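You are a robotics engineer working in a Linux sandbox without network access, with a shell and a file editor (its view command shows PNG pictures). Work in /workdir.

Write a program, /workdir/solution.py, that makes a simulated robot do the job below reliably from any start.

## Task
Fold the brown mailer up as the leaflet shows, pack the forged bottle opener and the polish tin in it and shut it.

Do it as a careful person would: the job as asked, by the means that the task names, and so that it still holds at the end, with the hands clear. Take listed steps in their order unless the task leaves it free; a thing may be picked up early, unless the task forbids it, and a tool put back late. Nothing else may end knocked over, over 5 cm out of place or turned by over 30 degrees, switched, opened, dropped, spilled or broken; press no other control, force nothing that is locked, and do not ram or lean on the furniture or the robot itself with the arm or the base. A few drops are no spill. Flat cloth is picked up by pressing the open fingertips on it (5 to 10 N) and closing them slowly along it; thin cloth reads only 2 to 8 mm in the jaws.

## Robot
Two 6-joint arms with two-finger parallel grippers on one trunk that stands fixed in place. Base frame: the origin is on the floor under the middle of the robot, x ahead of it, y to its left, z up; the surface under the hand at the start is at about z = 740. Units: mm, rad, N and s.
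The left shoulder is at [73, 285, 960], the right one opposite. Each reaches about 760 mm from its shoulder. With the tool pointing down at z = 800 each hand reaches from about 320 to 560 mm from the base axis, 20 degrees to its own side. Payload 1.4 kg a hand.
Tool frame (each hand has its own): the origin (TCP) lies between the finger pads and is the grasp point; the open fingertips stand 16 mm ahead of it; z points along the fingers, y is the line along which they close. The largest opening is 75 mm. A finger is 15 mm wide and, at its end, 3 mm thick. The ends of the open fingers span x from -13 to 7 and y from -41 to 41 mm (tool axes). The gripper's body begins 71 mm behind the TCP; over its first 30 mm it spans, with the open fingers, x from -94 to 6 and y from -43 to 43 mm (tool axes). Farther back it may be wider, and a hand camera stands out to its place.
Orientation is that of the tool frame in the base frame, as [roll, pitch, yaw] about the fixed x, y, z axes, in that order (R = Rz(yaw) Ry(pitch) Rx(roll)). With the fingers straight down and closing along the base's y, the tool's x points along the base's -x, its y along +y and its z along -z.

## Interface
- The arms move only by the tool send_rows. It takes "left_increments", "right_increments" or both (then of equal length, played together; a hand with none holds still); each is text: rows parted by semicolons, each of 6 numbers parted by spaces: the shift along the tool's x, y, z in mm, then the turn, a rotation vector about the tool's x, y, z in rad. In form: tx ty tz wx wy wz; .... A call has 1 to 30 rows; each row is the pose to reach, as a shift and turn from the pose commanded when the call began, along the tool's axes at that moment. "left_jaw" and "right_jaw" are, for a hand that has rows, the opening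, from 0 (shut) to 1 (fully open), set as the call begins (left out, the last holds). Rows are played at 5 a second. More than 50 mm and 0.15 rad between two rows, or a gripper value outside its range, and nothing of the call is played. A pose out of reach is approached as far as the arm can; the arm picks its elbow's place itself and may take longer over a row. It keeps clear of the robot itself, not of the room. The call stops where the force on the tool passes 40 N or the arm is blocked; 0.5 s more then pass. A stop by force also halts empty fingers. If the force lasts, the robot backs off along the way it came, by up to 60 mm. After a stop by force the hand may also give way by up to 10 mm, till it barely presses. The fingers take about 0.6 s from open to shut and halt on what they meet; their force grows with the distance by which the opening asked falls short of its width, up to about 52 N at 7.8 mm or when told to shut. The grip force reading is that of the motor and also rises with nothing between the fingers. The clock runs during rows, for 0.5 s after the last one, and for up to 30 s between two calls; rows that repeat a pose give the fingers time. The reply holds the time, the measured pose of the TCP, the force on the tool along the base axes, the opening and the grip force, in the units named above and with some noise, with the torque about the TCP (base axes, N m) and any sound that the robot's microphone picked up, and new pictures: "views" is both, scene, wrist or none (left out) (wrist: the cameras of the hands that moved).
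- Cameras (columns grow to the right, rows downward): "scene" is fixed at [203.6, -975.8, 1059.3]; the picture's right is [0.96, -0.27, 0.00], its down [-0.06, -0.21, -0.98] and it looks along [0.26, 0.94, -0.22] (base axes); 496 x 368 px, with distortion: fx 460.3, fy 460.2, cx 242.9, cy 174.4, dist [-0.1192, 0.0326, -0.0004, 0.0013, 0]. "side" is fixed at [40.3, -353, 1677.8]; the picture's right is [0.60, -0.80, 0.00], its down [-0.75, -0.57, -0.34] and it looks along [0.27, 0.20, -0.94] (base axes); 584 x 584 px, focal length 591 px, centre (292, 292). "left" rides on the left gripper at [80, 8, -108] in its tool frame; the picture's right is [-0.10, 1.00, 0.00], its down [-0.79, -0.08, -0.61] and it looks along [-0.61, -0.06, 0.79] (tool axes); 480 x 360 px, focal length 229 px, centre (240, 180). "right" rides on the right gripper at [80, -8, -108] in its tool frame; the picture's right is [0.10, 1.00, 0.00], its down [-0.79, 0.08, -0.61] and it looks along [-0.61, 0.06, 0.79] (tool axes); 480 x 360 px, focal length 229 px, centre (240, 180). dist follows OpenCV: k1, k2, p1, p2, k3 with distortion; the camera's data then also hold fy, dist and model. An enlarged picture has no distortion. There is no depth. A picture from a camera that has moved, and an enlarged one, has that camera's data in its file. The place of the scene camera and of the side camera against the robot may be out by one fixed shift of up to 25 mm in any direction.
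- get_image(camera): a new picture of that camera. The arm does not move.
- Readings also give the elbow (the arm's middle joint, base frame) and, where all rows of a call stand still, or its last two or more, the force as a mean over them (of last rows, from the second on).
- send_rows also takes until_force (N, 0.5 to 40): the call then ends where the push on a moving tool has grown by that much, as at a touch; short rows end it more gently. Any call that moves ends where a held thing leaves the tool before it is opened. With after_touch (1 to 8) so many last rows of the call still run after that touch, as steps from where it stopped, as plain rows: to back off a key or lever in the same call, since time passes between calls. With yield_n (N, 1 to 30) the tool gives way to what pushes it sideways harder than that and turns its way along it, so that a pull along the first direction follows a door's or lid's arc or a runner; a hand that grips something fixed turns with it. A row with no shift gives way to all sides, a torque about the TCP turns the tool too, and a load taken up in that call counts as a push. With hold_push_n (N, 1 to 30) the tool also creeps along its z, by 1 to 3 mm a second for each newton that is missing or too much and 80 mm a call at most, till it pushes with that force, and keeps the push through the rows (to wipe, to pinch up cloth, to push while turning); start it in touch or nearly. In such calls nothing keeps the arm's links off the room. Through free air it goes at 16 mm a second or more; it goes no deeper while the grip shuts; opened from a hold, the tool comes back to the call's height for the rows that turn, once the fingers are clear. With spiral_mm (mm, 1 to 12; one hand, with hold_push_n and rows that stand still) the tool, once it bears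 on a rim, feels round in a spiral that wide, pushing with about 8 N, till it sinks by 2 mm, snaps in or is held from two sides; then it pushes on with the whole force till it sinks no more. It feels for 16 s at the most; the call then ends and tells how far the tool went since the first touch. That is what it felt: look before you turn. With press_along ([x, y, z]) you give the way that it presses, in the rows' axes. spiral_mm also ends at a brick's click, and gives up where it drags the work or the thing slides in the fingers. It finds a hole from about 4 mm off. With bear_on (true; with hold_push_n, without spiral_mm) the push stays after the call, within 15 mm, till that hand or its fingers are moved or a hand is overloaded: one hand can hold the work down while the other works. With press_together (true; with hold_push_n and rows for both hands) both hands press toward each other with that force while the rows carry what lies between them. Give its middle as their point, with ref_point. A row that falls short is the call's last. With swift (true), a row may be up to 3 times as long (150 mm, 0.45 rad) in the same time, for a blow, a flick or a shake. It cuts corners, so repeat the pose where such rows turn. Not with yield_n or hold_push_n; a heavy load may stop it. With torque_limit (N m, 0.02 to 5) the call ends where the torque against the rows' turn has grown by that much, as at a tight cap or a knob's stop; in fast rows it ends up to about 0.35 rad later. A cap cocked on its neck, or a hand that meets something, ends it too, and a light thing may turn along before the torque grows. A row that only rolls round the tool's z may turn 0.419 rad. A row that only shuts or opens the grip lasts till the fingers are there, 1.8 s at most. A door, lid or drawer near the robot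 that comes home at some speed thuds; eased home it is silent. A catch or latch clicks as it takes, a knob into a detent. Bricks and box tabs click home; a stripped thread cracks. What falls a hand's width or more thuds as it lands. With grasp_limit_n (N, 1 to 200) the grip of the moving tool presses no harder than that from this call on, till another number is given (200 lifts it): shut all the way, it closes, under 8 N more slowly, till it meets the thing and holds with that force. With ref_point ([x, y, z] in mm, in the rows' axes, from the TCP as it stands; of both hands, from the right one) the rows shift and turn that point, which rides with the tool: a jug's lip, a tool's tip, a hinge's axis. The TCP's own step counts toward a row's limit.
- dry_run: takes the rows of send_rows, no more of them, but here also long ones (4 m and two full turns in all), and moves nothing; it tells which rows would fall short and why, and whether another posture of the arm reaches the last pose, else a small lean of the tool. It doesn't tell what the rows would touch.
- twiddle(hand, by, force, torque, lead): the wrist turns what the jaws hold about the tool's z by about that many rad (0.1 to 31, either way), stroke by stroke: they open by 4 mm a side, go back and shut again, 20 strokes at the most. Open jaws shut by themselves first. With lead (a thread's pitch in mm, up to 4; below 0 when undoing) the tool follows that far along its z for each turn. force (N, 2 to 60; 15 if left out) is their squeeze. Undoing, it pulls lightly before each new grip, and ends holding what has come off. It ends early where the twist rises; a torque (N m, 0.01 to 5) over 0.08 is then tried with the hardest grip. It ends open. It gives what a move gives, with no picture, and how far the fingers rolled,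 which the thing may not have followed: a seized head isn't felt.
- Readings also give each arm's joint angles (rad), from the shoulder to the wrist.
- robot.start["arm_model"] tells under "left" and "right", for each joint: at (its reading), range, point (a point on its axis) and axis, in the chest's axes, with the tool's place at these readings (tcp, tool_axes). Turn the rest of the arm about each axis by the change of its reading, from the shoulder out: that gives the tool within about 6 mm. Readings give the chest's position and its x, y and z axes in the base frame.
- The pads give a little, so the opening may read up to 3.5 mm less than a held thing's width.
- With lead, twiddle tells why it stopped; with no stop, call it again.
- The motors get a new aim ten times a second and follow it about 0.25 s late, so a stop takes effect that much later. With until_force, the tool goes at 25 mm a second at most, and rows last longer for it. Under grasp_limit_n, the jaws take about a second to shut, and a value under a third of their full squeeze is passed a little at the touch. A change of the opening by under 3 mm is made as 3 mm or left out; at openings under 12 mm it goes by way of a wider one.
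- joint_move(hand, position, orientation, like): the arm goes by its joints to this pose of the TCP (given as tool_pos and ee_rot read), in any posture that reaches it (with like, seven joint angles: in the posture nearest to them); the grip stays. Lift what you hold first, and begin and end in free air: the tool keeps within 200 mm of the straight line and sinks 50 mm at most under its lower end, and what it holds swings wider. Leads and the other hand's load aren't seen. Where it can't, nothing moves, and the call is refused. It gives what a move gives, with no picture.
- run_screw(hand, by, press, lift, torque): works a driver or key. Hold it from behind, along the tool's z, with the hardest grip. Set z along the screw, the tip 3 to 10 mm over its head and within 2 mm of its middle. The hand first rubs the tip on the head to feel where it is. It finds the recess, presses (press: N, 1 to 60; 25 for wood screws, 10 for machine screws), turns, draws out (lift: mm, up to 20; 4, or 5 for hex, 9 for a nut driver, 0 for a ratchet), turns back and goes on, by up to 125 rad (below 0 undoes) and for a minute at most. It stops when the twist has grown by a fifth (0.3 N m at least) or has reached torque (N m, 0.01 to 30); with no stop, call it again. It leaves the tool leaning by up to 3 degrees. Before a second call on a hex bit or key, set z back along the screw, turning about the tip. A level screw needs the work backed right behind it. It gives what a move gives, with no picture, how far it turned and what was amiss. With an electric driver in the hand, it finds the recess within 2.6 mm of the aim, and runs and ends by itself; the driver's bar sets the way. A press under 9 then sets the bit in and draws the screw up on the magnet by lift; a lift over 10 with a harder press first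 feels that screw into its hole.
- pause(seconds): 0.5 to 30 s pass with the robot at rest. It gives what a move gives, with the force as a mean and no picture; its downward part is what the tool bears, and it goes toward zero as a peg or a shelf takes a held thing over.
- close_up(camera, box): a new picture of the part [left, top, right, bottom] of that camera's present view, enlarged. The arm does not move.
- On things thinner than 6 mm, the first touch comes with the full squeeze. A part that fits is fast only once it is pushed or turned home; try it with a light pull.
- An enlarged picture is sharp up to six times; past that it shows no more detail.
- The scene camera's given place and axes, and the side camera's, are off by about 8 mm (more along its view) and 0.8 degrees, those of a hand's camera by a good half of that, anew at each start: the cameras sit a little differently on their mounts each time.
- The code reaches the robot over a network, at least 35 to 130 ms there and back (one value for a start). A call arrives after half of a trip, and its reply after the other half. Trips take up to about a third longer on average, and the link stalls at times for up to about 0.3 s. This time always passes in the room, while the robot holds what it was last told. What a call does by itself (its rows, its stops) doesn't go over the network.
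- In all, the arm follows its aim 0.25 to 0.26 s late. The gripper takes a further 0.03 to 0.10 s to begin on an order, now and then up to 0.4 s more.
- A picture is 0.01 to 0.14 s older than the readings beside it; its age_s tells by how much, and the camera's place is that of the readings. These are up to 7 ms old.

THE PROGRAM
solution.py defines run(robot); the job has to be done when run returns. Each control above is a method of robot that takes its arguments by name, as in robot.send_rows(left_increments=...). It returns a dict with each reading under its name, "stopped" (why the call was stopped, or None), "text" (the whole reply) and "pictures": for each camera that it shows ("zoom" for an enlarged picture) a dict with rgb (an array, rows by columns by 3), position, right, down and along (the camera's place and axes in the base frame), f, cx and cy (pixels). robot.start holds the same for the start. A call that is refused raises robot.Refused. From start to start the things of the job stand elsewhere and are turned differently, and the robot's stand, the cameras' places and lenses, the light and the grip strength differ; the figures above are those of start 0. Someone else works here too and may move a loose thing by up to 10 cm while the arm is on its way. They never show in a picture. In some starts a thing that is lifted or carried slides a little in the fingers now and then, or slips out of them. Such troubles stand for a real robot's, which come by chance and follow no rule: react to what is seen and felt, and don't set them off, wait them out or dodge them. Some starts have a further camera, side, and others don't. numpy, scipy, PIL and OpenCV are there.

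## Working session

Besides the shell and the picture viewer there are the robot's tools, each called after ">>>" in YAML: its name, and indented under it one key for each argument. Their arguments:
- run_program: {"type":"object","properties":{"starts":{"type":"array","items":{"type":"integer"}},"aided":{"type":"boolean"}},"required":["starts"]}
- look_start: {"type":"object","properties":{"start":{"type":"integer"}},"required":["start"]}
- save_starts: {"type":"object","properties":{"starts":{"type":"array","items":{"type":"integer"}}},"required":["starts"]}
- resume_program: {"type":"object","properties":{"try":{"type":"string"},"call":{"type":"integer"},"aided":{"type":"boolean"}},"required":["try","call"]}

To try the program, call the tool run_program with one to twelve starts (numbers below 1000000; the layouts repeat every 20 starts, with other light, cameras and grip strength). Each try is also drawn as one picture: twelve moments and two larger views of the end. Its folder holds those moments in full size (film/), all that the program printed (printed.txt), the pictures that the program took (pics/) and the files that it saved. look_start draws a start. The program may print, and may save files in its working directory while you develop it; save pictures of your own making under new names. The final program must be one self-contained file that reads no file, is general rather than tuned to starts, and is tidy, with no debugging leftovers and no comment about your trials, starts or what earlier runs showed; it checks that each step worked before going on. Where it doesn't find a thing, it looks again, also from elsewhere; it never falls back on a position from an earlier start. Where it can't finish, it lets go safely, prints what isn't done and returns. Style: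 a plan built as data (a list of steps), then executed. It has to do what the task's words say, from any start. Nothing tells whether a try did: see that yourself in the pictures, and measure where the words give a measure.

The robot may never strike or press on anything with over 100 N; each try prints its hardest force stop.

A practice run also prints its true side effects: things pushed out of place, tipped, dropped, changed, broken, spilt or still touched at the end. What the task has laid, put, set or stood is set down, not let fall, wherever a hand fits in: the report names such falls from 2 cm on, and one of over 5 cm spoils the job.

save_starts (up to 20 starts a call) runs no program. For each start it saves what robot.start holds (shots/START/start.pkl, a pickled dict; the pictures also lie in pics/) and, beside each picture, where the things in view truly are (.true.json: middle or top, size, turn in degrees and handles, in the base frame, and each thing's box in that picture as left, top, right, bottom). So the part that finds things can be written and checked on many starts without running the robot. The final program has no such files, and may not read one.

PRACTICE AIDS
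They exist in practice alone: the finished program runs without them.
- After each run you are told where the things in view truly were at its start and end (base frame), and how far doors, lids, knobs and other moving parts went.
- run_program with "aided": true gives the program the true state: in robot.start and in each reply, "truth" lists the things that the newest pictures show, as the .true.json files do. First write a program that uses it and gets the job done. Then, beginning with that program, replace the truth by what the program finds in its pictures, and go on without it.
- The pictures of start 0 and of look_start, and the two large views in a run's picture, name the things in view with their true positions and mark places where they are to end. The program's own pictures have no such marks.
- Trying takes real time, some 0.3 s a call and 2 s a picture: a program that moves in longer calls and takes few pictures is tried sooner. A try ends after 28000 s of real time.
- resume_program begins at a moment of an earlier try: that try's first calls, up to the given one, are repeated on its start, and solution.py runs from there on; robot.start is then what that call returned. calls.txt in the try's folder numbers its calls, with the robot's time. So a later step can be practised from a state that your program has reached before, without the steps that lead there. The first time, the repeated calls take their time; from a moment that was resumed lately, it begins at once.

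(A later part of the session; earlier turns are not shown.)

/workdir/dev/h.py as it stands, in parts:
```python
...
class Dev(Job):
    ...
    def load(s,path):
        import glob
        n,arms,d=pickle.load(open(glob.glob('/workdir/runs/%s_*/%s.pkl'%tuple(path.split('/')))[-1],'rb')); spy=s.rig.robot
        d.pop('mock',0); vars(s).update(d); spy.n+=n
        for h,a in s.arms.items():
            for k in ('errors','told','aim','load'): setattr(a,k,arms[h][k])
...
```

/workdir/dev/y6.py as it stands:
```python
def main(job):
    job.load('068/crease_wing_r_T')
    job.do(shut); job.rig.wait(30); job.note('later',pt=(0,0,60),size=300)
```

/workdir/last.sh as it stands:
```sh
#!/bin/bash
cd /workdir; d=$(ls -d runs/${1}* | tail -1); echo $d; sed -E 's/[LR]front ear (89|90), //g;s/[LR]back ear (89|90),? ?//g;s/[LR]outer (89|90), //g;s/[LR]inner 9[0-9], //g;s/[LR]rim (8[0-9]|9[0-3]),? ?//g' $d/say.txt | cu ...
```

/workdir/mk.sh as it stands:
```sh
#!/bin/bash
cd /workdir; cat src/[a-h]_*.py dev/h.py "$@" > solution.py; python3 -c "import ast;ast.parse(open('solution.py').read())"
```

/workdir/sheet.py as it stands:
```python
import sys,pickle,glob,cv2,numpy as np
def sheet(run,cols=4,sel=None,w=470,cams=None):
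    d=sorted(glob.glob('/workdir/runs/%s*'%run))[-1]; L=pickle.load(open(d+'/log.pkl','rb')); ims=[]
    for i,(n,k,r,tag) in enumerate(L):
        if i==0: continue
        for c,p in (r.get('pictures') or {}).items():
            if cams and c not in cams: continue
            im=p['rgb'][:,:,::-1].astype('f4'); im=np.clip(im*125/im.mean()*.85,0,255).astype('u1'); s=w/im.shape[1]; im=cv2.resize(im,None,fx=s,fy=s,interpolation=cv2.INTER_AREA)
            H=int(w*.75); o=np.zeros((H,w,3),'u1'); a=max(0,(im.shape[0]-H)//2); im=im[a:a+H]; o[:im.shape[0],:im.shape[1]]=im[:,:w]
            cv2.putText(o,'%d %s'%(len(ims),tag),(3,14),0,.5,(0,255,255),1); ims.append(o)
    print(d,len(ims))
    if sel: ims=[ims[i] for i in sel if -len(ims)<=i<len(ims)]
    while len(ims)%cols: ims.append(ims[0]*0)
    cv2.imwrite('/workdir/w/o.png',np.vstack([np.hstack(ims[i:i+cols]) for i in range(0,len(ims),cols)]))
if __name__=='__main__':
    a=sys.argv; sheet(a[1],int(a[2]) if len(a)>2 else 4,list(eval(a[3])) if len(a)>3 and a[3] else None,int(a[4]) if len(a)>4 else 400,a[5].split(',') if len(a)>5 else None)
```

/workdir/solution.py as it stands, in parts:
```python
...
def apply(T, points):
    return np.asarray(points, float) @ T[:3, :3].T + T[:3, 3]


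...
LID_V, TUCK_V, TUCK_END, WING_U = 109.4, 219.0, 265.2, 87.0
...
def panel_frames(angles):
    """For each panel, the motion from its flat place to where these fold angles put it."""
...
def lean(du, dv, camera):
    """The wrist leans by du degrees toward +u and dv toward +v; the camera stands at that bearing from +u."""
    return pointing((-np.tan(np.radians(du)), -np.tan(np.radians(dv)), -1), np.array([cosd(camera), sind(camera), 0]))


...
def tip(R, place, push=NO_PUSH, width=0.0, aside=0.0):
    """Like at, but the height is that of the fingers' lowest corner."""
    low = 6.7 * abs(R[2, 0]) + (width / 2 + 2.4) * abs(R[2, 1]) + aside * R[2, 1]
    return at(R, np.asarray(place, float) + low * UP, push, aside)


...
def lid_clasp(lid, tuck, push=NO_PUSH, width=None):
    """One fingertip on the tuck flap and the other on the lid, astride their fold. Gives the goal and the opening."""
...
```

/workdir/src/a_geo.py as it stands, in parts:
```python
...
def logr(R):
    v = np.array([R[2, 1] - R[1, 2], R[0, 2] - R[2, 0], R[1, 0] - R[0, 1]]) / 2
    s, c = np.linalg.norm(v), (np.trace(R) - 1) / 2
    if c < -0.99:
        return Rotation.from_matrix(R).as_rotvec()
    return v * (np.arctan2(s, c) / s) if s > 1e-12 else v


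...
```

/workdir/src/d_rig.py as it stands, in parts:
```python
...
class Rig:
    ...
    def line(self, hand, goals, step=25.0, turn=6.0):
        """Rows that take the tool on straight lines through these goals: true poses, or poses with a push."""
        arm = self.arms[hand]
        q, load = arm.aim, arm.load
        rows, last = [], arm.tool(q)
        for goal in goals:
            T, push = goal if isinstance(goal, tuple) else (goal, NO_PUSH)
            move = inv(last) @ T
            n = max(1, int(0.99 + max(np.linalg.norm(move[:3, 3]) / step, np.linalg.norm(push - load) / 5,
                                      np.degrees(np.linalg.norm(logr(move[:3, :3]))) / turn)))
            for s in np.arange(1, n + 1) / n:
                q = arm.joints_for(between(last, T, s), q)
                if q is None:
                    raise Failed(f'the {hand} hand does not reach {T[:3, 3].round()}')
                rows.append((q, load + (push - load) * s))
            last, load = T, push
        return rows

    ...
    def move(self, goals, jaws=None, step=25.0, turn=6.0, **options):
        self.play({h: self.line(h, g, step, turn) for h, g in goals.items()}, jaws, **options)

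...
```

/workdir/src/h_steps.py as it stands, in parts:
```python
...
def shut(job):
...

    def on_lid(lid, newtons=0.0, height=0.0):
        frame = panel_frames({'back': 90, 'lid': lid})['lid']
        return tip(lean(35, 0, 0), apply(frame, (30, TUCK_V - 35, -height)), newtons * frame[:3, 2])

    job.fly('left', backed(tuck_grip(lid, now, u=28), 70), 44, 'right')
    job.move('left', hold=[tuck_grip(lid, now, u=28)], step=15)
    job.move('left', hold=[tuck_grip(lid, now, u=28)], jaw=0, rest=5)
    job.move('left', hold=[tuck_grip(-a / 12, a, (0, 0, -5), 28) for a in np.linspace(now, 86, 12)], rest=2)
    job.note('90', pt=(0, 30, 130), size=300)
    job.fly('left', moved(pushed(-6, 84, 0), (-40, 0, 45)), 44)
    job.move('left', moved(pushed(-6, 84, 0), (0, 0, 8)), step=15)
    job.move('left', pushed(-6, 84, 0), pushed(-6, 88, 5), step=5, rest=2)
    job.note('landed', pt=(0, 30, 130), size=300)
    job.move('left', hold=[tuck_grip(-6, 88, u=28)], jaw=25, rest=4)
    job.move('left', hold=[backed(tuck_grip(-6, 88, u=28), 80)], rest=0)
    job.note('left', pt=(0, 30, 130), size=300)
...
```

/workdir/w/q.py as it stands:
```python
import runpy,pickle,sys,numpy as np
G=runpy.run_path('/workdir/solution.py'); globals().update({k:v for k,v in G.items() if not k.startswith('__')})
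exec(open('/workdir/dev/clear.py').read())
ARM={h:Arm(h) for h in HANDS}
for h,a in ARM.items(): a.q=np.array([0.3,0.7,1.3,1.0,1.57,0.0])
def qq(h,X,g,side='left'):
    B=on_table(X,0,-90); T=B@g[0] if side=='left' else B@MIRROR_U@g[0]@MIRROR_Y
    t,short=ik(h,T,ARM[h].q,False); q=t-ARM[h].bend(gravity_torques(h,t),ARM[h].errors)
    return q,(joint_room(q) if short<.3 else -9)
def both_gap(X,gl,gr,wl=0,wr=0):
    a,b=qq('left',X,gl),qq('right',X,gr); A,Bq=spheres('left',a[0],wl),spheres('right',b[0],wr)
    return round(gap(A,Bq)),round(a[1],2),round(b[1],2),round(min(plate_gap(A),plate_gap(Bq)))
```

View /workdir/w/o.png

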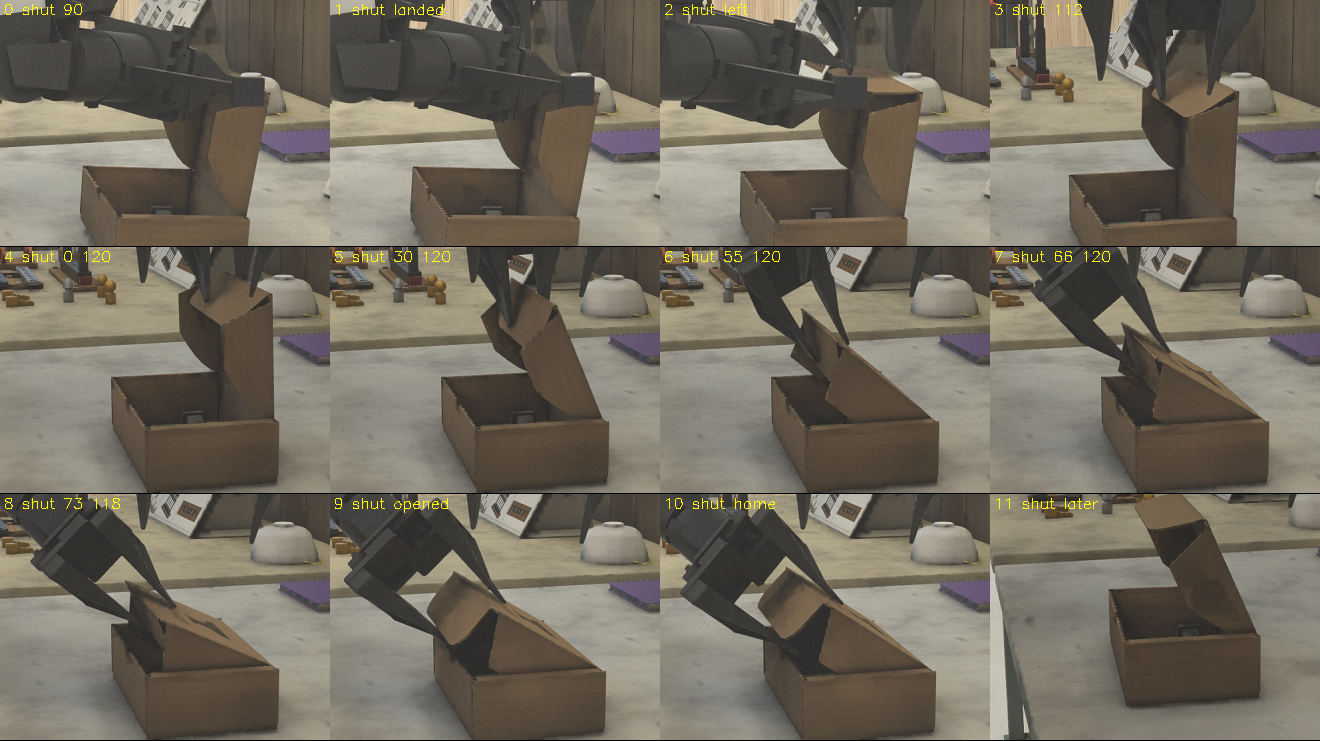

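```bash
cd /workdir && python3 - <<'E'
s=open('src/d_rig.py').read()
old=s[s.index("            n = max(1, int(0.99 + max(np.linalg.norm(move[:3, 3]) / step"):s.index("            for s in np.arange(1, n + 1) / n:")]
new='''            change = np.linalg.norm(push - load)
            far, angle = np.linalg.norm(move[:3, 3]), np.degrees(np.linalg.norm(logr(move[:3, :3])))
            n = max(1, int(0.99 + max(far / step, angle / turn, change / 5, (angle + change) / 8, (far + 5 * change) / 46)))
'''
s=s.replace(old,new)
open('src/d_rig.py','w').write(s)
E
./mk.sh dev/y6.py && python3 dev/mock.py 068 -1 | grep -v tuck
```

```text
(no output)
```

>>> resume_program:
  try: "068_start4"
  call: 326
  aided: true

```text
start 4: the program ran to its end; ended at 741 s after 10 calls; force stops 0; side effects: wares box flap is still touched; picture: runs/071_start4/film.png
truly, at the start (base frame, mm): brown mailer middle [350.0, -43.0, 741.0], turned -95.0 degrees; forged bottle opener middle [582.0, -356.0, 750.0], turned -98.0 degrees; brown mailer inside top [354.0, -43.0, 743.0], turned -95.0 degrees; polish tin middle [524.0, 154.0, 750.0], turned -44.0 degrees; brown mailer left inner wall middle [365.0, 141.0, 741.0], turned to 0.0 degrees (shut 90.0, open 0.0); brown mailer right inner wall middle [335.0, -227.0, 741.0], turned to 0.0 degrees (shut 90.0, open 0.0); brown mailer left wall top middle [362.0, 111.0, 741.0], turned to 0.0 degrees (shut 90.0, open 0.0); brown mailer right wall top middle [337.0, -197.0, 741.0], turned to 0.0 degrees (shut 90.0, open 0.0); brown mailer left front ear middle [278.0, 83.0, 741.0], turned to -0.0 degrees (shut 90.0, open 0.0); brown mailer left outer wall middle [360.0, 82.0, 741.0], turned to -0.0 degrees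 (shut 90.0, open 0.0); brown mailer right front ear middle [259.0, -156.0, 741.0], turned to -0.0 degrees (shut 90.0, open 0.0); brown mailer right outer wall middle [340.0, -168.0, 741.0], turned to -0.0 degrees (shut 90.0, open 0.0); brown mailer left back ear middle [441.0, 70.0, 741.0], turned to 0.0 degrees (shut 90.0, open 0.0)
truly, at the end (base frame, mm): brown mailer middle [420.0, -28.0, 742.0], turned -92.0 degrees; forged bottle opener middle [440.0, -27.0, 754.0], turned -91.0 degrees; brown mailer inside top [424.0, -28.0, 743.0], turned -92.0 degrees; polish tin middle [402.0, -24.0, 753.0], turned -26.0 degrees; brown mailer tuck flap middle [466.0, -29.0, 908.0], turned to 84.8 degrees (shut 90.0, open 0.0); brown mailer lid middle [483.0, -30.0, 849.0], turned to -4.1 degrees (shut 90.0, open 0.0); brown mailer right lid wing middle [461.0, -116.0, 852.0], turned to 90.3 degrees (shut 90.0, open 0.0); brown mailer left lid wing middle [468.0, 57.0, 852.0], turned to 91.7 degrees (shut 90.0, open 0.0); brown mailer right wall top middle [417.0, -123.0, 795.0], turned to 82.6 degrees (shut 90.0, open 0.0); brown mailer back wall middle [478.0, -30.0, 768.0], turned to 88.9 degrees (shut 90.0, open 0.0); brown mailer right inner wall middle [417.0, -119.0, 770.0], turned to 96.6 degrees (shut 90.0, open 0.0); brown mailer right outer wall middle [417.0, -126.0, 768.0], turned to 89.5 degrees (shut 90.0, open 0.0); brown mailer left wall top middle [424.0, 68.0, 795.0], turned to 81.5 degrees (shut 90.0, open 0.0); brown mailer front wall middle [364.0, -25.0, 768.0], turned to 89.6 degrees (shut 90.0, open 0.0); brown mailer left back ear middle [457.0, 66.0, 767.0], turned to 89.5 degrees (shut 90.0, open 0.0); brown mailer left inner wall middle [424.0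, 64.0, 770.0], turned to 97.7 degrees (shut 90.0, open 0.0)
truly, parts that move: brown mailer left inner wall turns from 90 (shut) to 0 (open) degrees: 0 at the start, 0 to 97.7 on the way, 97.7 at the end; brown mailer right inner wall turns from 90 (shut) to 0 (open) degrees: 0 at the start, 0 to 96.6 on the way, 96.6 at the end; brown mailer left wall top turns from 90 (shut) to 0 (open) degrees: 0 at the start, 0 to 81.5 on the way, 81.5 at the end; brown mailer right wall top turns from 90 (shut) to 0 (open) degrees: 0 at the start, 0 to 82.6 on the way, 82.6 at the end; brown mailer left front ear turns from 90 (shut) to 0 (open) degrees: -0 at the start, -0 to -0 on the way, -0 at the end; brown mailer left outer wall turns from 90 (shut) to 0 (open) degrees: -0 at the start, -0 to 89.5 on the way, 89.5 at the end; brown mailer right front ear turns from 90 (shut) to 0 (open) degrees: -0 at the start, -0 to -0 on the way, -0 at the end; brown mailer right outer wall turns from 90 (shut) to 0 (open) degrees: -0 at the start, -0 to 89.5 on the way, 89.5 at the end
```

```bash
cd /workdir && ./last.sh && python3 sheet.py 071 4 'range(2,14)' 330 zoom
```

```text
runs/071_start4
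== shut
   90 l[-201  -51  190][-1  0  1]75 r[ 28  53 170][-5 10 -8]2 [420, -28, 742] -92 0 | back 89, front 90, Lwing 92, lid -4, Rwing 90, tuck 85
   landed l[-11  61 175][ 1  1 -6]44 r[ 29  53 169][-6 11 -8]2 [420, -28, 742] -92 0 | back 89, front 90, Lwing 92, lid -4, Rwing 90, tuck 85
FAILED the right hand does not reach [455. -61. 907.] ["s.label=' '.join([f.__name__]+[str(x)[0] for x in a]); say('==',s.label); f(s,*a); s.look()", "job.move('left', hold=[tuck_grip(-6, 88, u=28)], jaw=25, rest=4)", 'self.rig.move(goals, None if jaw is None else {next(iter(goals)): jaw}, **options)', 'self.play({h: self.line(h
   failed l[-11  61 175][ 1  1 -6]44 r[ 29  53 169][-6 11 -8]2 [420, -28, 742] -92 0 | back 89, front 90, Lwing 92, lid -4, Rwing 90, tuck 85
/workdir/runs/071_start4 3
```

```bash
cd /workdir && sed -i 's/tuck_grip(-6, 88, u=28)/tuck_grip(-6, 82, u=28)/g; s/np.linspace(now, 86, 12)/np.linspace(now, 83, 12)/' src/h_steps.py && ./mk.sh dev/y6.py && python3 dev/mock.py 068 -1 | grep -v "/tuck"
```

```text
['shut:1265'] t {'arms': -2}
['shut:1267'] t {'arms': 7}
ok 24 calls 50 s []
```

```bash
cd /workdir && sed -n '1265p;1267p' solution.py && cat dev/shapes.py && cat > w/q4.py <<'E'
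exec(open('/workdir/w/q.py').read())
def on_lid(lid,R,u,d,height=0):
    frame = panel_frames({'back': 90, 'lid': lid})['lid']
    return tip(R, apply(frame, (u, TUCK_V - d, -height)))
for X in (385,420):
  gl,w=lid_clasp(74,116)
  for du,dv,cam in ((35,0,0),(45,0,0),(35,15,0),(30,0,-45),(40,10,-60),(20,0,0)):
    print(X,du,dv,cam,[both_gap(X,gl,on_lid(74,lean(du,dv,cam),u,35),w) for u in (30,45,60)])
E
python3 w/q4.py
```

```text
    job.move('left', goal[0:1] + (NO_PUSH,), jaw=width + 10, rest=3)
    job.move('left', backed(goal, 70), step=10, rest=0)
def hand_spheres(width):
    w=width/2; S=[]
    for s in (1,-1):
        S+=[(x,s*(w+1),13,3) for x in (-4,4)]+[(x,s*(w+3),0,4.5) for x in (-17,-7,3)]+[(x,s*(w+6),-17,7) for x in (-30,-15,0)]+[(x,s*(w+13),-42,13) for x in (-50,-28,-6)]
    S+=[(x,y,-69,11) for x in np.linspace(-83,-4,5) for y in np.linspace(-35,35,5)]
    S+=[(-44,0,z,32) for z in (-105,-135,-166)]
    S+=[(x,0,z,r) for x,z,r in ((0,-100,12),(25,-104,12),(50,-108,12),(72,-112,16),(90,-117,18))]
    return np.array(S,float)
def spheres(h,q,width):
    frames,axes,points=chain(h,q); T=frames[-1]@TOOL_ZERO; H=hand_spheres(width)
    S=[np.c_[apply(T,H[:,:3]),H[:,3]]]
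    for a,b,r,n in ((points[1],points[2],42,6),(points[2],apply(frames[2],(140,0,324)),42,3),(apply(frames[2],(140,0,324)),points[3],32,7),(points[3],points[4],38,3)):
        S.append(np.c_[np.linspace(a,b,n),np.full(n,r)])
    return np.vstack(S+[np.r_[apply(frames[3],(399,0,379)),30]])
def gap(A,B): return (np.linalg.norm(A[:,None,:3]-B[None,:,:3],axis=2)-A[:,None,3]-B[None,:,3]).min()
def plate_gap(S):
    S=S[S[:,2]<1960]
    return (np.hypot(np.maximum(S[:,0]-160,0),np.maximum(S[:,2]-856,0))-S[:,3]).min()
385 35 0 0 [(12, np.float64(0.49), np.float64(1.03), 62), (18, np.float64(0.49), np.float64(1.02), 62), (29, np.float64(0.49), np.float64(1.01), 62)]
385 45 0 0 [(23, np.float64(0.49), np.float64(0.87), 62), (34, np.float64(0.49), np.float64(0.85), 62), (47, np.float64(0.49), np.float64(0.83), 62)]
385 35 15 0 [(27, np.float64(0.49), np.float64(0.77), 62), (39, np.float64(0.49), np.float64(0.76), 62), (51, np.float64(0.49), np.float64(0.75), 62)]
385 30 0 -45 [(28, np.float64(0.49), np.float64(1.0), 62), (43, np.float64(0.49), np.float64(1.0), 62), (57, np.float64(0.49), np.float64(0.99), 62)]
385 40 10 -60 [(30, np.float64(0.49), np.float64(0.84), 62), (45, np.float64(0.49), np.float64(0.84), 62), (59, np.float64(0.49), np.float64(0.83), 62)]
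385 20 0 0 [(4, np.float64(0.49), np.float64(0.88), 62), (5, np.float64(0.49), np.float64(0.89), 62), (9, np.float64(0.49), np.float64(0.9), 62)]
420 35 0 0 [(12, np.float64(0.59), np.float64(1.02), 62), (18, np.float64(0.59), np.float64(1.0), 62), (29, np.float64(0.59), np.float64(0.99), 62)]
420 45 0 0 [(23, np.float64(0.59), np.float64(0.85), 62), (34, np.float64(0.59), np.float64(0.83), 62), (47, np.float64(0.59), np.float64(0.82), 62)]
420 35 15 0 [(27, np.float64(0.59), np.float64(0.66), 62), (39, np.float64(0.59), np.float64(0.65), 62), (51, np.float64(0.59), np.float64(0.64), 62)]
420 30 0 -45 [(29, np.float64(0.59), np.float64(0.91), 62), (43, np.float64(0.59), np.float64(0.91), 62), (58, np.float64(0.59), np.float64(0.9), 62)]
420 40 10 -60 [(30, np.float64(0.59), np.float64(0.82), 62), (45, np.float64(0.59), np.float64(0.8), 62), (60, np.float64(0.59), np.float64(0.78), 62)]
420 20 0 0 [(4, np.float64(0.59), np.float64(0.8), 62), (5, np.float64(0.59), np.float64(0.81), 62), (9, np.float64(0.59), np.float64(0.82), 62)]
```

```bash
cd /workdir && sed -i 's/tip(lean(35, 0, 0), apply(frame, (30, TUCK_V - 35, -height))/tip(lean(38, 10, -60), apply(frame, (35, TUCK_V - 35, -height))/' src/h_steps.py && ./mk.sh dev/y6.py && python3 dev/mock.py 068 -1 | grep -v "/tuck"
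```

```text
ok 24 calls 51 s []
```

>>> resume_program:
  try: "068_start4"
  call: 326
  aided: true

```text
start 4: the program ran to its end; ended at 840 s after 40 calls; force stops 0; side effects: none; picture: runs/072_start4/film.png
truly, at the start (base frame, mm): brown mailer middle [350.0, -43.0, 741.0], turned -95.0 degrees; forged bottle opener middle [582.0, -356.0, 750.0], turned -98.0 degrees; brown mailer inside top [354.0, -43.0, 743.0], turned -95.0 degrees; polish tin middle [524.0, 154.0, 750.0], turned -44.0 degrees; brown mailer left inner wall middle [365.0, 141.0, 741.0], turned to 0.0 degrees (shut 90.0, open 0.0); brown mailer right inner wall middle [335.0, -227.0, 741.0], turned to 0.0 degrees (shut 90.0, open 0.0); brown mailer left wall top middle [362.0, 111.0, 741.0], turned to 0.0 degrees (shut 90.0, open 0.0); brown mailer right wall top middle [337.0, -197.0, 741.0], turned to 0.0 degrees (shut 90.0, open 0.0); brown mailer left front ear middle [278.0, 83.0, 741.0], turned to -0.0 degrees (shut 90.0, open 0.0); brown mailer left outer wall middle [360.0, 82.0, 741.0], turned to -0.0 degrees (shut 90.0, open 0.0); brown mailer right front ear middle [259.0, -156.0, 741.0], turned to -0.0 degrees (shut 90.0, open 0.0); brown mailer right outer wall middle [340.0, -168.0, 741.0], turned to -0.0 degrees (shut 90.0, open 0.0); brown mailer left back ear middle [441.0, 70.0, 741.0], turned to 0.0 degrees (shut 90.0, open 0.0)
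truly, at the end (base frame, mm): brown mailer middle [419.0, -26.0, 741.0], turned -93.0 degrees; forged bottle opener middle [439.0, -26.0, 753.0], turned -92.0 degrees; brown mailer inside top [423.0, -27.0, 743.0], turned -93.0 degrees; polish tin middle [400.0, -23.0, 753.0], turned -26.0 degrees; brown mailer right wall top middle [413.0, -121.0, 795.0], turned to 82.6 degrees (shut 90.0, open 0.0); brown mailer left wall top middle [424.0, 69.0, 795.0], turned to 81.4 degrees (shut 90.0, open 0.0); brown mailer right outer wall middle [413.0, -125.0, 768.0], turned to 89.5 degrees (shut 90.0, open 0.0); brown mailer right lid wing middle [414.0, -113.0, 773.0], turned to 89.3 degrees (shut 90.0, open 0.0); brown mailer right inner wall middle [414.0, -118.0, 769.0], turned to 96.6 degrees (shut 90.0, open 0.0); brown mailer left outer wall middle [424.0, 72.0, 768.0], turned to 89.5 degrees (shut 90.0, open 0.0); brown mailer left lid wing middle [423.0, 60.0, 773.0], turned to 91.6 degrees (shut 90.0, open 0.0); brown mailer left inner wall middle [424.0, 65.0, 770.0], turned to 97.8 degrees (shut 90.0, open 0.0); brown mailer lid middle [419.0, -26.0, 792.0], turned to 91.2 degrees (shut 90.0, open 0.0); brown mailer front wall middle [362.0, -23.0, 768.0], turned to 89.2 degrees (shut 90.0, open 0.0); brown mailer tuck flap middle [365.0, -23.0, 767.0], turned to 88.3 degrees (shut 90.0, open 0.0); brown mailer back wall middle [475.0, -29.0, 768.0], turned to 91.2 degrees (shut 90.0, open 0.0)
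truly, parts that move: brown mailer left inner wall turns from 90 (shut) to 0 (open) degrees: 0 at the start, 0 to 97.8 on the way, 97.8 at the end; brown mailer right inner wall turns from 90 (shut) to 0 (open) degrees: 0 at the start, 0 to 96.6 on the way, 96.6 at the end; brown mailer left wall top turns from 90 (shut) to 0 (open) degrees: 0 at the start, 0 to 81.5 on the way, 81.4 at the end; brown mailer right wall top turns from 90 (shut) to 0 (open) degrees: 0 at the start, 0 to 82.6 on the way, 82.6 at the end; brown mailer left front ear turns from 90 (shut) to 0 (open) degrees: -0 at the start, -0 to -0 on the way, -0 at the end; brown mailer left outer wall turns from 90 (shut) to 0 (open) degrees: -0 at the start, -0 to 89.5 on the way, 89.5 at the end; brown mailer right front ear turns from 90 (shut) to 0 (open) degrees: -0 at the start, -0 to -0 on the way, -0 at the end; brown mailer right outer wall turns from 90 (shut) to 0 (open) degrees: -0 at the start, -0 to 89.5 on the way, 89.5 at the end
```

```bash
cd /workdir && ./last.sh && python3 sheet.py 072 4 'range(2,14)' 330 zoom
```

```text
runs/072_start4
== shut
   90 l[-201  -51  190][-1  0  1]75 r[ 27  53 171][-4  8 -8]2 [420, -27, 742] -93 1 | back 89, front 90, Lwing 92, lid -4, Rwing 90, tuck 82
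   landed l[-11  60 176][ 1  1 -6]44 r[ 27  53 170][-4  8 -7]2 [420, -27, 742] -93 1 | back 89, front 90, Lwing 92, lid -4, Rwing 90, tuck 83
   left l[-12  55 170][ 0  2 -4]44 r[ 85  -2 178][-1  3 -1]25 [420, -27, 742] -93 0 | back 89, Lwing 92, lid -3, Rwing 90, tuck 91
   112 l[-12  46 154][-1  2 -3]44 r[207 -38 191][ 0  0 -2]75 [420, -27, 741] -93 0 | back 89, front 90, Lwing 92, Rwing 89, tuck 116
   0 116 l[-12  40 154][ 0  1 -3]29 r[207 -38 191][ 0  0 -2]75 [420, -27, 741] -93 0 | back 89, front 90, Lwing 92, lid 2, Rwing 89, tuck 119
   30 116 l[-10   1 129][-1 -2 -1]30 r[207 -38 191][ 0  0 -2]75 [419, -27, 741] -93 0 | back 92, front 90, Lwing 92, lid 26, Rwing 89, tuck 126
   55 116 l[ -9 -26  96][-2 -1  0]30 r[207 -38 191][ 0  0 -2]75 [419, -27, 741] -93 0 | back 91, front 90, Lwing 92, lid 56, Rwing 89, tuck 125
   66 116 l[-10 -33  80][-1  0 -2]30 r[207 -38 191][ 0  0 -2]75 [419, -27, 741] -93 0 | back 91, front 90, Lwing 92, lid 68, Rwing 89, tuck 124
   74 116 l[-10 -36  69][ 2  4 -6]30 r[207 -38 191][ 0  0 -2]75 [419, -27, 741] -93 0 | back 91, front 90, Lwing 92, lid 75, Rwing 89, tuck 123
   helped l[-13 -40  64][ 4  6 -7]30 r[ 37 -18  72][ 0 -1 -3]0 [419, -27, 741] -93 0 | back 91, front 89, Lwing 92, lid 79, Rwing 89, tuck 114
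   opened l[-12 -37  66][ 3  4 -4]41 r[ 37 -18  72][ 0 -1 -3]0 [419, -27, 741] -93 0 | back 91, front 89, Lwing 92, lid 79, Rwing 89, tuck 114
   out l[-56 -66 111][-2 -2  2]41 r[ 36 -18  72][ 1 -1 -3]0 [419, -26, 741] -93 0 | back 91, front 89, Lwing 92, lid 79, Rwing 89, tuck 98
   home l[-56 -66 111][-2 -2  2]41 r[ 36 -19  56][  1   0 -11]0 [419, -26, 741] -93 0 | back 91, front 89, Lwing 92, lid 91, Rwing 89, tuck 88
look 364 t=808 [419, -26, 741] -93 0 | back 91, front 89, Lwing 92, lid 91, Rwing 89, tuck 88
checkpoint shut 364
   later l[-202  -52  189][0 0 0]75 r[205 -35 187][1 0 3]75 [419, -26, 741] -93 0 | back 91, front 89, Lwing 92, lid 91, Rwing 89, tuck 88
/workdir/runs/072_start4 14
```

View /workdir/w/o.png

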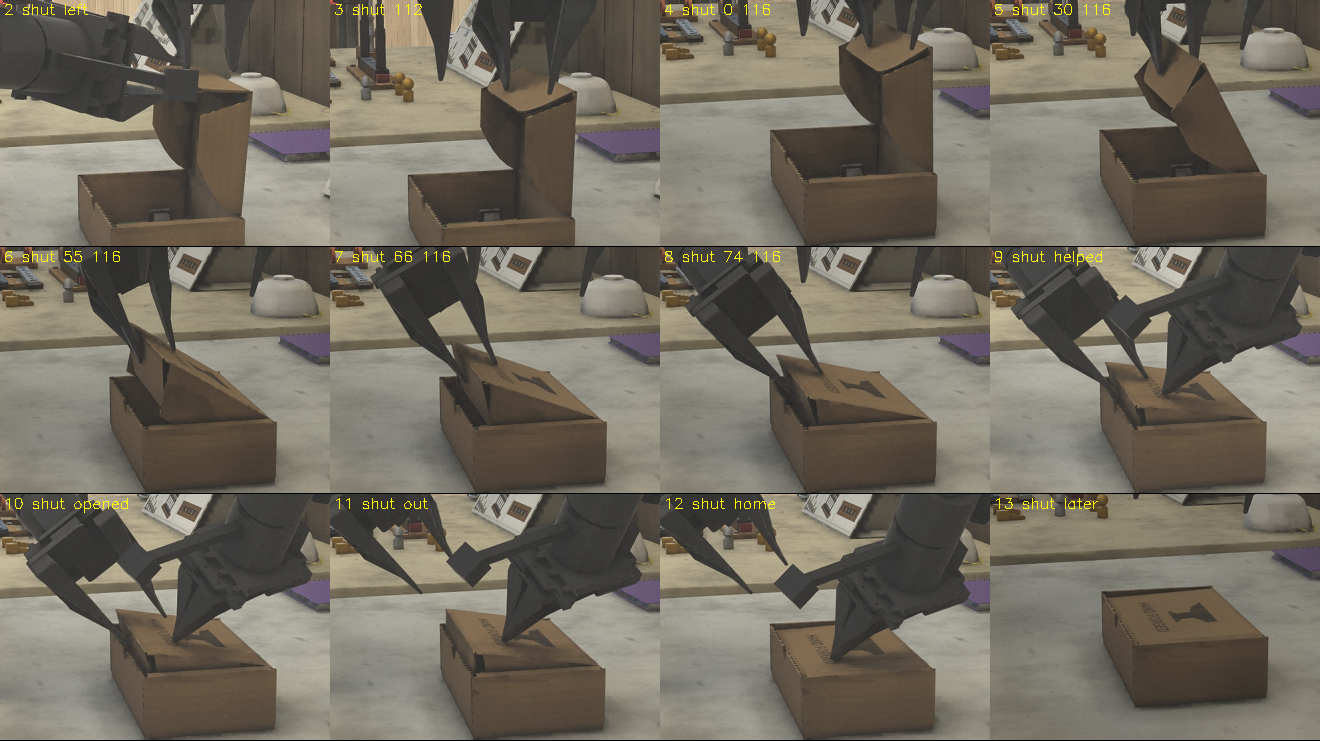

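```bash
cd /workdir && git init -q 2>/dev/null; cp -r src w/src_072; cat src/c_vision.py dev/e5.py dev/y1.py
```

```text
# ---------------------------------------------------------------- pictures

def camera_pose(picture):
    return pose(np.array([picture['right'], picture['down'], picture['along']]).T, picture['position'])


def sample(image, xy):
    """Image values at these pixels; NaN outside."""
    flat = xy.reshape(-1, xy.shape[-2], 2).astype(np.float32)
    values = cv2.remap(image, flat, None, cv2.INTER_LINEAR, borderMode=cv2.BORDER_CONSTANT, borderValue=np.nan)
    return values.reshape(xy.shape[:-1])


class View:
    """A hand camera's picture, with the arm's joint angles when it was taken."""

    def __init__(self, hand, q, width, picture):
        self.hand, self.q = hand, q
        self.f, self.centre = picture['f'], np.array([picture['cx'], picture['cy']]) - 0.5
        rgb = cv2.GaussianBlur(picture['rgb'].astype(np.float32), (0, 0), 0.8)
        total = rgb.sum(-1) + 30
        own = self.hand_mask(camera_mount(hand), width, total.shape)
        self.brown, self.green, self.light = (np.where(own, np.nan, a).astype(np.float32) for a in (
            (rgb[..., 0] - rgb[..., 2]) / total, (2 * rgb[..., 1] - rgb[..., 0] - rgb[..., 2]) / total, total / 3))

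    def hand_mask(self, mount, width, shape):
        """The pixels that the gripper itself may cover."""
        mask = np.zeros(shape, np.uint8)
        for part in gripper_parts(width)[:5]:
            hull = cv2.convexHull(self.project(mount, part)[0].round().astype(np.int32))
            cv2.fillConvexPoly(mask, hull, 1)
        return cv2.dilate(mask, cv2.getStructuringElement(cv2.MORPH_ELLIPSE, (31, 31))) > 0

    def project(self, camera, points):
        d = (points - camera[:3, 3]) @ camera[:3, :3]
        return self.f * d[..., :2] / np.maximum(d[..., 2:], 1) + self.centre, d[..., 2]

    def flatten(self, image, camera, points):
        """What the picture shows at these points of the room."""
        xy, depth = self.project(camera, points)
        return np.where(depth > 20, sample(image, np.clip(xy, -9, 9999)), np.nan)


def camera_mount(hand):
    s = SIDE[hand]
    axes = np.array([[-0.0974 * s, 0.9952, 0], [-0.787, -0.077 * s, -0.6122], [-0.6093, -0.0596 * s, 0.7907]])
    return pose(Rotation.from_matrix(axes.T).as_matrix(), (80, 8 * s, -108))


def gripper_parts(width):
    """Corner points of the gripper's convex parts in the tool frame: fingers, body, motor, camera."""
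    def slab(x0, x1, y0, y1, z):
        return [(x, y, z) for x in (x0, x1) for y in (y0, y1)]
    w = width / 2
    parts = []
    for s in (1, -1):
        tip, waist = slab(-7, 6.5, s * w, s * (w + 2.5), 16), slab(-28, 7, s * w, s * (w + 7.5), -7)
        parts += [tip + waist, waist + slab(-62, 7, s * w, s * (w + 27), -42) + slab(-75, 7, s * w, s * (w + 27), -62)]
    parts.append(slab(-94, 7, -46, 46, -58) + slab(-94, 7, -46, 46, -80))
    parts.append(slab(-92, -14, -31, 31, -80) + slab(-76, -14, -31, 31, -200))
    parts.append(slab(70, 102, -22, 22, -100) + slab(70, 102, -22, 22, -134))
    return [np.array(part, float) for part in parts]


def table_grid(step):
    x, y = np.meshgrid(np.arange(60, 820, step), np.arange(-600, 600, step), indexing='ij')
    return np.stack([x, y, np.full(x.shape, TABLE_Z)], -1)


def table_tint(brown):
    """Brownness of the bare table and of the card, from values that hold both."""
    values = brown[np.isfinite(brown)]
    table = np.percentile(values, 25)
    card = values[values > table + 0.06]
    return table, np.median(card) if len(card) > 50 else table + 0.1


def search_blank(view, camera):
    """Rough place of the flat blank by its shape, and how well that fits."""
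    step = 6
    grid = table_grid(step)
    brown = view.flatten(view.brown, camera, grid)
    if np.isfinite(brown).sum() < 1000:
        return None, 0.0
    table, card = table_tint(brown)
    vote = np.nan_to_num(np.clip((brown - (table + card) / 2) / (card - table) * 4, -1, 1)).astype(np.float32)
    vote = cv2.copyMakeBorder(vote, 50, 50, 50, 50, cv2.BORDER_CONSTANT, value=0)
    x, y = np.meshgrid(*[np.arange(-50, 51) * step] * 2, indexing='ij')
    shape = on_blank(x, y).astype(np.float32)
    shape = 1.8 * shape - 0.8 * cv2.dilate(shape, cv2.getStructuringElement(cv2.MORPH_ELLIPSE, (13, 13)))
    best = (0.0, None)
    for yaw in range(-180, 180, 4):
        turned = cv2.warpAffine(shape, cv2.getRotationMatrix2D((50, 50), yaw, 1), (101, 101))
        _, score, _, (col, row) = cv2.minMaxLoc(cv2.matchTemplate(vote, turned, cv2.TM_CCORR))
        if score > best[0]:
            best = (score, on_table(*grid[row, col, :2], yaw))
    return best[1], best[0] / np.abs(shape).sum()


def find_edges(view, camera, points, normals, reach):
    """For outline points of card against the table, the nearest such edge in the picture."""
    xy, depth = view.project(camera, points)
    along = view.project(camera, points + np.cross((0, 0, 1), normals))[0] - xy
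    across = along[:, ::-1] * (1, -1) / (np.linalg.norm(along, axis=1)[:, None] + 1e-9)
    across *= np.sign(((view.project(camera, points + normals)[0] - xy) * across).sum(1))[:, None]
    offsets = np.arange(-reach - 3, reach + 3.01, 0.5)
    lines = np.clip(xy[:, None] + offsets[None, :, None] * across[:, None], -9, 9999)
    brown = sample(view.brown, lines)
    drop = brown[:, :-6] - brown[:, 6:]
    seen = (depth > 30) & np.isfinite(drop[:, len(offsets) // 2 - 3])
    drop, offsets, rows = np.nan_to_num(drop), offsets[3:-3], np.arange(len(xy))
    k = (drop * (1 - 0.3 * np.abs(offsets) / reach)).argmax(1)
    found = seen & (drop[rows, k] > 0.035) & (k > 2) & (k < len(offsets) - 3)
    k = np.clip(k, 3, len(offsets) - 4)
    weights = np.stack([np.maximum(drop[rows, k + j] - 0.6 * drop[rows, k], 0) for j in range(-3, 4)], 1)
    offset = offsets[k] + weights @ (np.arange(-3, 4) * 0.5) / (weights.sum(1) + 1e-9)
    return seen, found, xy + offset[:, None] * across, across


def fit_camera(view, camera, reach):
    """Pose of the camera in the flat blank's frame and the root of its information, or None."""
    x = np.zeros(6)
    for span, scale in ((30, 8), (30, 6), (20, 4), (10, 2), (6, 1), (4, 0.5), (3, 0.5)):
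        if span > reach:
            continue
        now = camera @ nudge(x)
        points = FLAT_POINTS.copy()
        points[:, 2] = np.where(((now[:3, 3] - points) * FLAT_NORMALS).sum(1) > 0, 0.8, CARD)
        seen, found, xy, across = find_edges(view, now, points, FLAT_NORMALS, span)
        if found.sum() < 40:
            return None
        points, xy, across = points[found], xy[found], across[found]
        fit = least_squares(lambda x: np.r_[((view.project(camera @ nudge(x), points)[0] - xy) * across).sum(1),
                                            x * scale / 30], x, loss='cauchy', f_scale=scale, max_nfev=15)
        x = fit.x
    good = (np.abs(fit.fun[:-6]) < 0.8).sum()
    if good < max(50, 0.7 * seen.sum()):
        return None
    spread = np.linalg.inv(fit.jac.T @ fit.jac) + 0.3 ** 2 * np.eye(6)
    return camera @ nudge(x), np.linalg.cholesky(np.linalg.inv(spread)).T


def calibrate(rig):
    cal=Calibration(rig.arms)
    def go(poses):
        rig.play({h:rig.swing(h,[rig.arms[h].joints_for(T)]) for h,T in poses.items()},rest=2,look=True)
        return rig.views()
    def mirror(x,y,z,yaw,pitch,roll,y0=0):
        return {h:pose(rz(-s*yaw)@ry(-pitch)@rx(-s*roll)@DOWN,(x,y0+s*y,z)) for h,s in SIDE.items()}
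    views=go(mirror(300,170,1020,25,5,0))+go(mirror(380,230,980,80,0,0))
    found=[]
    for v in views:
        C=rig.arms[v.hand].camera(v.q); B,score=search_blank(v,C)
        f=fit_camera(v,inv(B)@C,30) if B is not None else None
        say(v.hand,place_of(B),round(score,2),f is not None)
        if f: found.append((score,v,B,f))
    found.sort(key=lambda a:-a[0])
    cal.places.append(place_of(found[0][2]))
    for score,v,B,f in found:
        if abs(wrap(place_of(B)[2]-cal.places[0][2]))<20: cal.add(v,*f)
    cal.solve()
    mid=apply(on_table(*cal.places[0]),(0,40,0)); x0=np.clip(mid[0],300,450); y0=mid[1]*.7
    for x,y,z,yaw,pitch,roll in [(0,150,130,60,0,0),(40,130,110,110,10,-10),(0,140,100,20,-5,30),(-40,150,110,-30,10,20),(20,130,120,70,30,-25),(20,140,120,0,25,0),(-20,130,90,90,-20,20),(0,130,90,45,0,0)]:
        P=mirror(x0+x,y,740+z,yaw,pitch,roll,y0); P={h:T for h,T in P.items() if rig.arms[h].joints_for(T) is not None}
        if not P: continue
        for v in go(P):
            B=on_table(*cal.places[0]); C=inv(B)@rig.arms[v.hand].camera(v.q)
            f=fit_camera(v,C,20)
            if f: cal.add(v,*f)
            say(v.hand,twist(inv(C)@f[0]) if f else None)
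        cal.solve()
    say(cal.places,'\n',rig.arms['left'].errors,'\n',rig.arms['right'].errors)
    return cal
def run(robot):
    spy=Spy(robot)
    try:
        rig=Rig(spy); cal=calibrate(rig)
        pickle.dump((spy.n,{h:vars(a) for h,a in rig.arms.items()},cal.places,cal.sightings,robot.start['pictures']),open('state.pkl','wb'))
    finally: spy.save()
def main(job):
    n,arms,places,sight,cams=pickle.load(open('/workdir/runs/008_start4/state.pkl','rb'))[:5]
    for h,a in job.arms.items(): a.errors=arms[h]['errors']; a.told=arms[h]['told']; a.aim=ik(h,a.told,a.q)[0]
    job.rig.robot.n+=n; job.cams=cams; job.box=on_table(*places[0]); job.off=job.box@inv(on_table(350,-43,-95))
    job.front=200; job.far=400; job.bench=on_table(float(ARGS[0]) if job.mock else 300,0 if job.mock else -25,-90)
    job.look()
    job.do(drag_blank); job.do(drag_blank)
    if job.mock:
        for side in HANDS:
            for f in (lift_side_flap,crease_rim,lift_back_ear,crease_back_ear): job.do(f,side)
        job.do(raise_back)
```

```bash
cd /workdir && rm -rf .git; python3 - <<'E'
import pickle,glob,cv2,numpy as np
ims=[]
for d in sorted(glob.glob('runs/0[5-7]*')):
    try: L=pickle.load(open(d+'/log.pkl','rb'))
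    except Exception as e: continue
    t=[(i,x[3]) for i,x in enumerate(L) if x[3].endswith('look') and 'left' in (x[2].get('pictures') or {}) and i>0]
    if t: print(d,[a[1][:-5] for a in t])
E
```

```text
runs/054_start4 ['', 'drag_blank', 'drag_blank']
runs/056_start4 ['drag_blank', 'lift_side_flap l', 'crease_rim l', 'lift_back_ear l', 'crease_back_ear l', 'lift_side_flap r', 'crease_rim r', 'lift_back_ear r', 'crease_back_ear r', 'raise_back']
runs/057_start4 ['crease_rim l', 'lift_side_flap r', 'crease_rim r', 'lift_back_ear l', 'crease_back_ear l', 'lift_back_ear r', 'crease_back_ear r', 'raise_back']
runs/058_start4 ['raise_back']
runs/060_start4 ['crease_front', 'crease_front_ear l', 'crease_front_ear r', 'roll_first_side']
runs/062_start4 ['crease_front', 'crease_front_ear l', 'crease_front_ear r', 'roll_first_side']
runs/065_start4 ['roll_first_side', 'roll_second_side']
runs/066_start4 ['pack o', 'pack t', 'crease_wing l', 'crease_wing r T']
runs/067_start4 ['shut']
runs/068_start4 ['crease_wing l', 'crease_wing r T', 'crease_tuck', 'shut']
runs/069_start4 ['shut']
runs/072_start4 ['shut']
```

```bash
cd /workdir && python3 - <<'E'
import pickle,glob,cv2,numpy as np
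ims=[]
for d,names in (('057',['crease_rim r','lift_back_ear l','crease_back_ear r']),('058',['raise_back']),('062',['crease_front','crease_front_ear r']),('065',['roll_first_side']),('066',['pack t','crease_wing r T'])):
    L=pickle.load(open(glob.glob('runs/%s*'%d)[0]+'/log.pkl','rb'))
    for n in names:
        x=[x for x in L if x[3]==n+' look' and 'left' in (x[2].get('pictures') or {})][0]
        im=x[2]['pictures']['left']['rgb'][:,:,::-1].copy(); cv2.putText(im,n,(3,14),0,.5,(0,255,255),1); ims.append(im)
cv2.imwrite('w/o.png',np.vstack([np.hstack(ims[i:i+3]) for i in (0,3,6)]))
E
```

```text
(no output)
```

View /workdir/w/o.png

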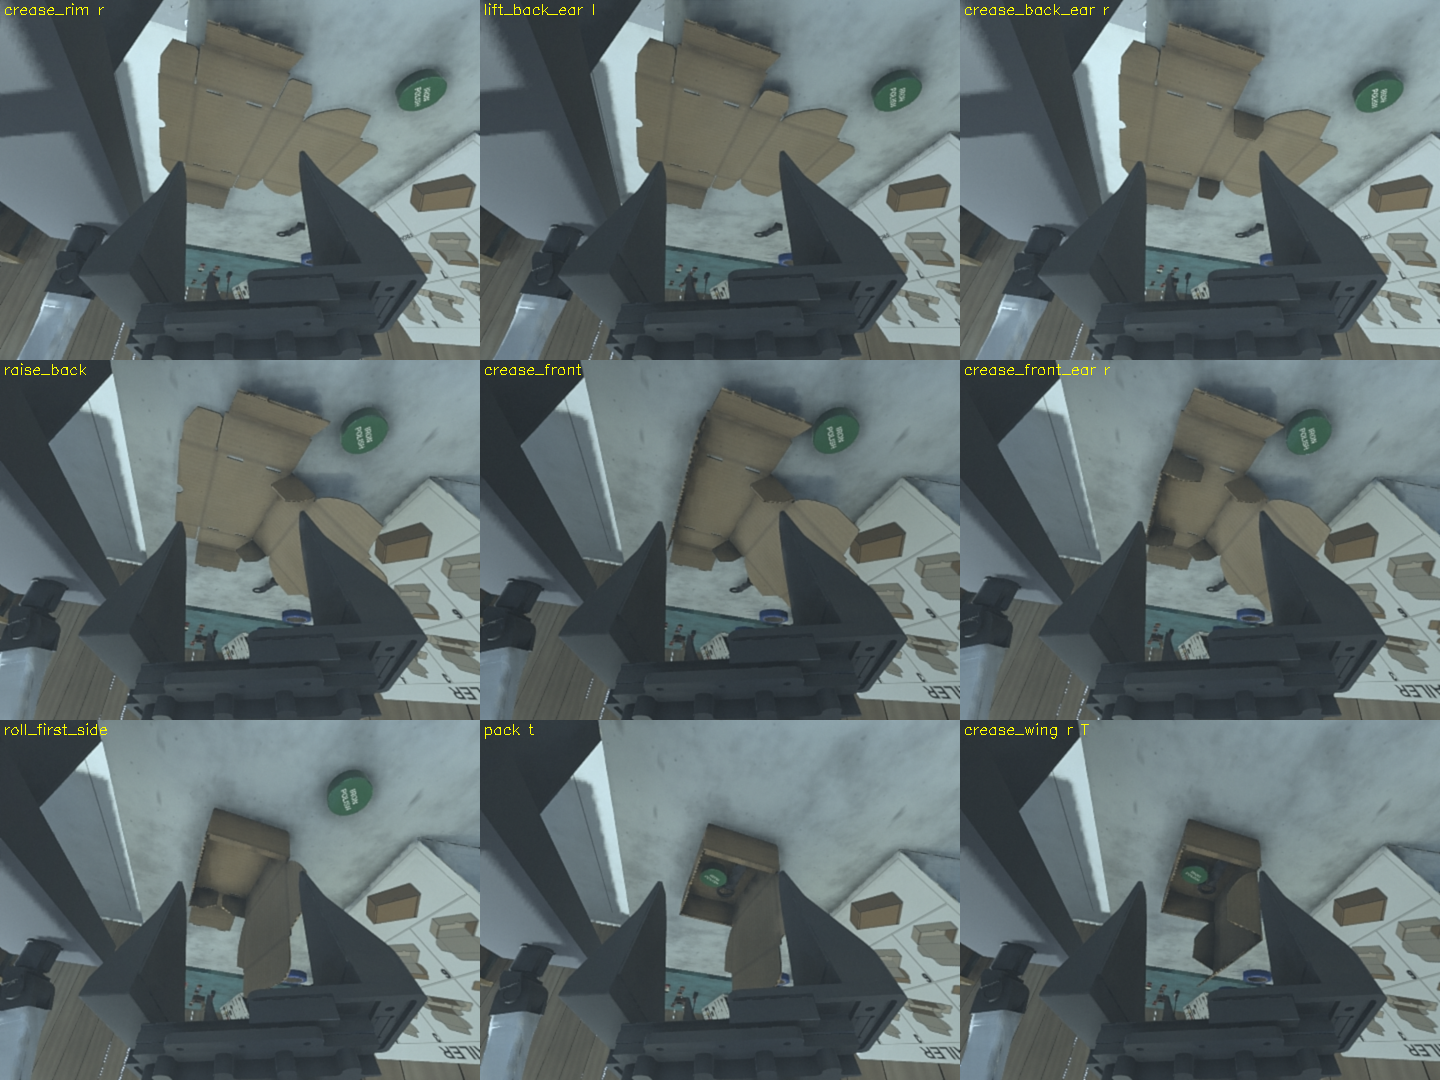

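```bash
cd /workdir && cat w/lay.py && python3 w/lay.py
```

```text
import sys; sys.path.insert(0,'w')
from flat import *
ims=[]
Y,X=np.meshgrid(np.arange(600,-600,-3.2),np.arange(900,50,-3.2))
P=np.stack([X,Y,X*0+741],-1).reshape(-1,3)
for i in range(20):
    s=pickle.load(open('shots/%d/start.pkl'%i,'rb')); p=s['pictures']['side']
    x,z=proj(p,campose(p),P); x=x.reshape(X.shape+(2,)).astype('f4')
    im=cv2.remap(p['rgb'][:,:,::-1].copy(),x[...,0],x[...,1],cv2.INTER_LINEAR)
    for a in range(100,900,100):
        for b in range(-500,600,100): cv2.circle(im,(int((600-b)/3.2),int((900-a)/3.2)),2 if (a,b)==(400,0) else 1,(0,0,255) if b==0 else (0,255,0),-1)
    cv2.putText(im,str(i),(5,25),0,0.8,(0,255,255),2); ims.append(im)
cv2.imwrite('w/o.png',np.vstack([np.hstack(ims[r*5:r*5+5]) for r in range(4)]))
```

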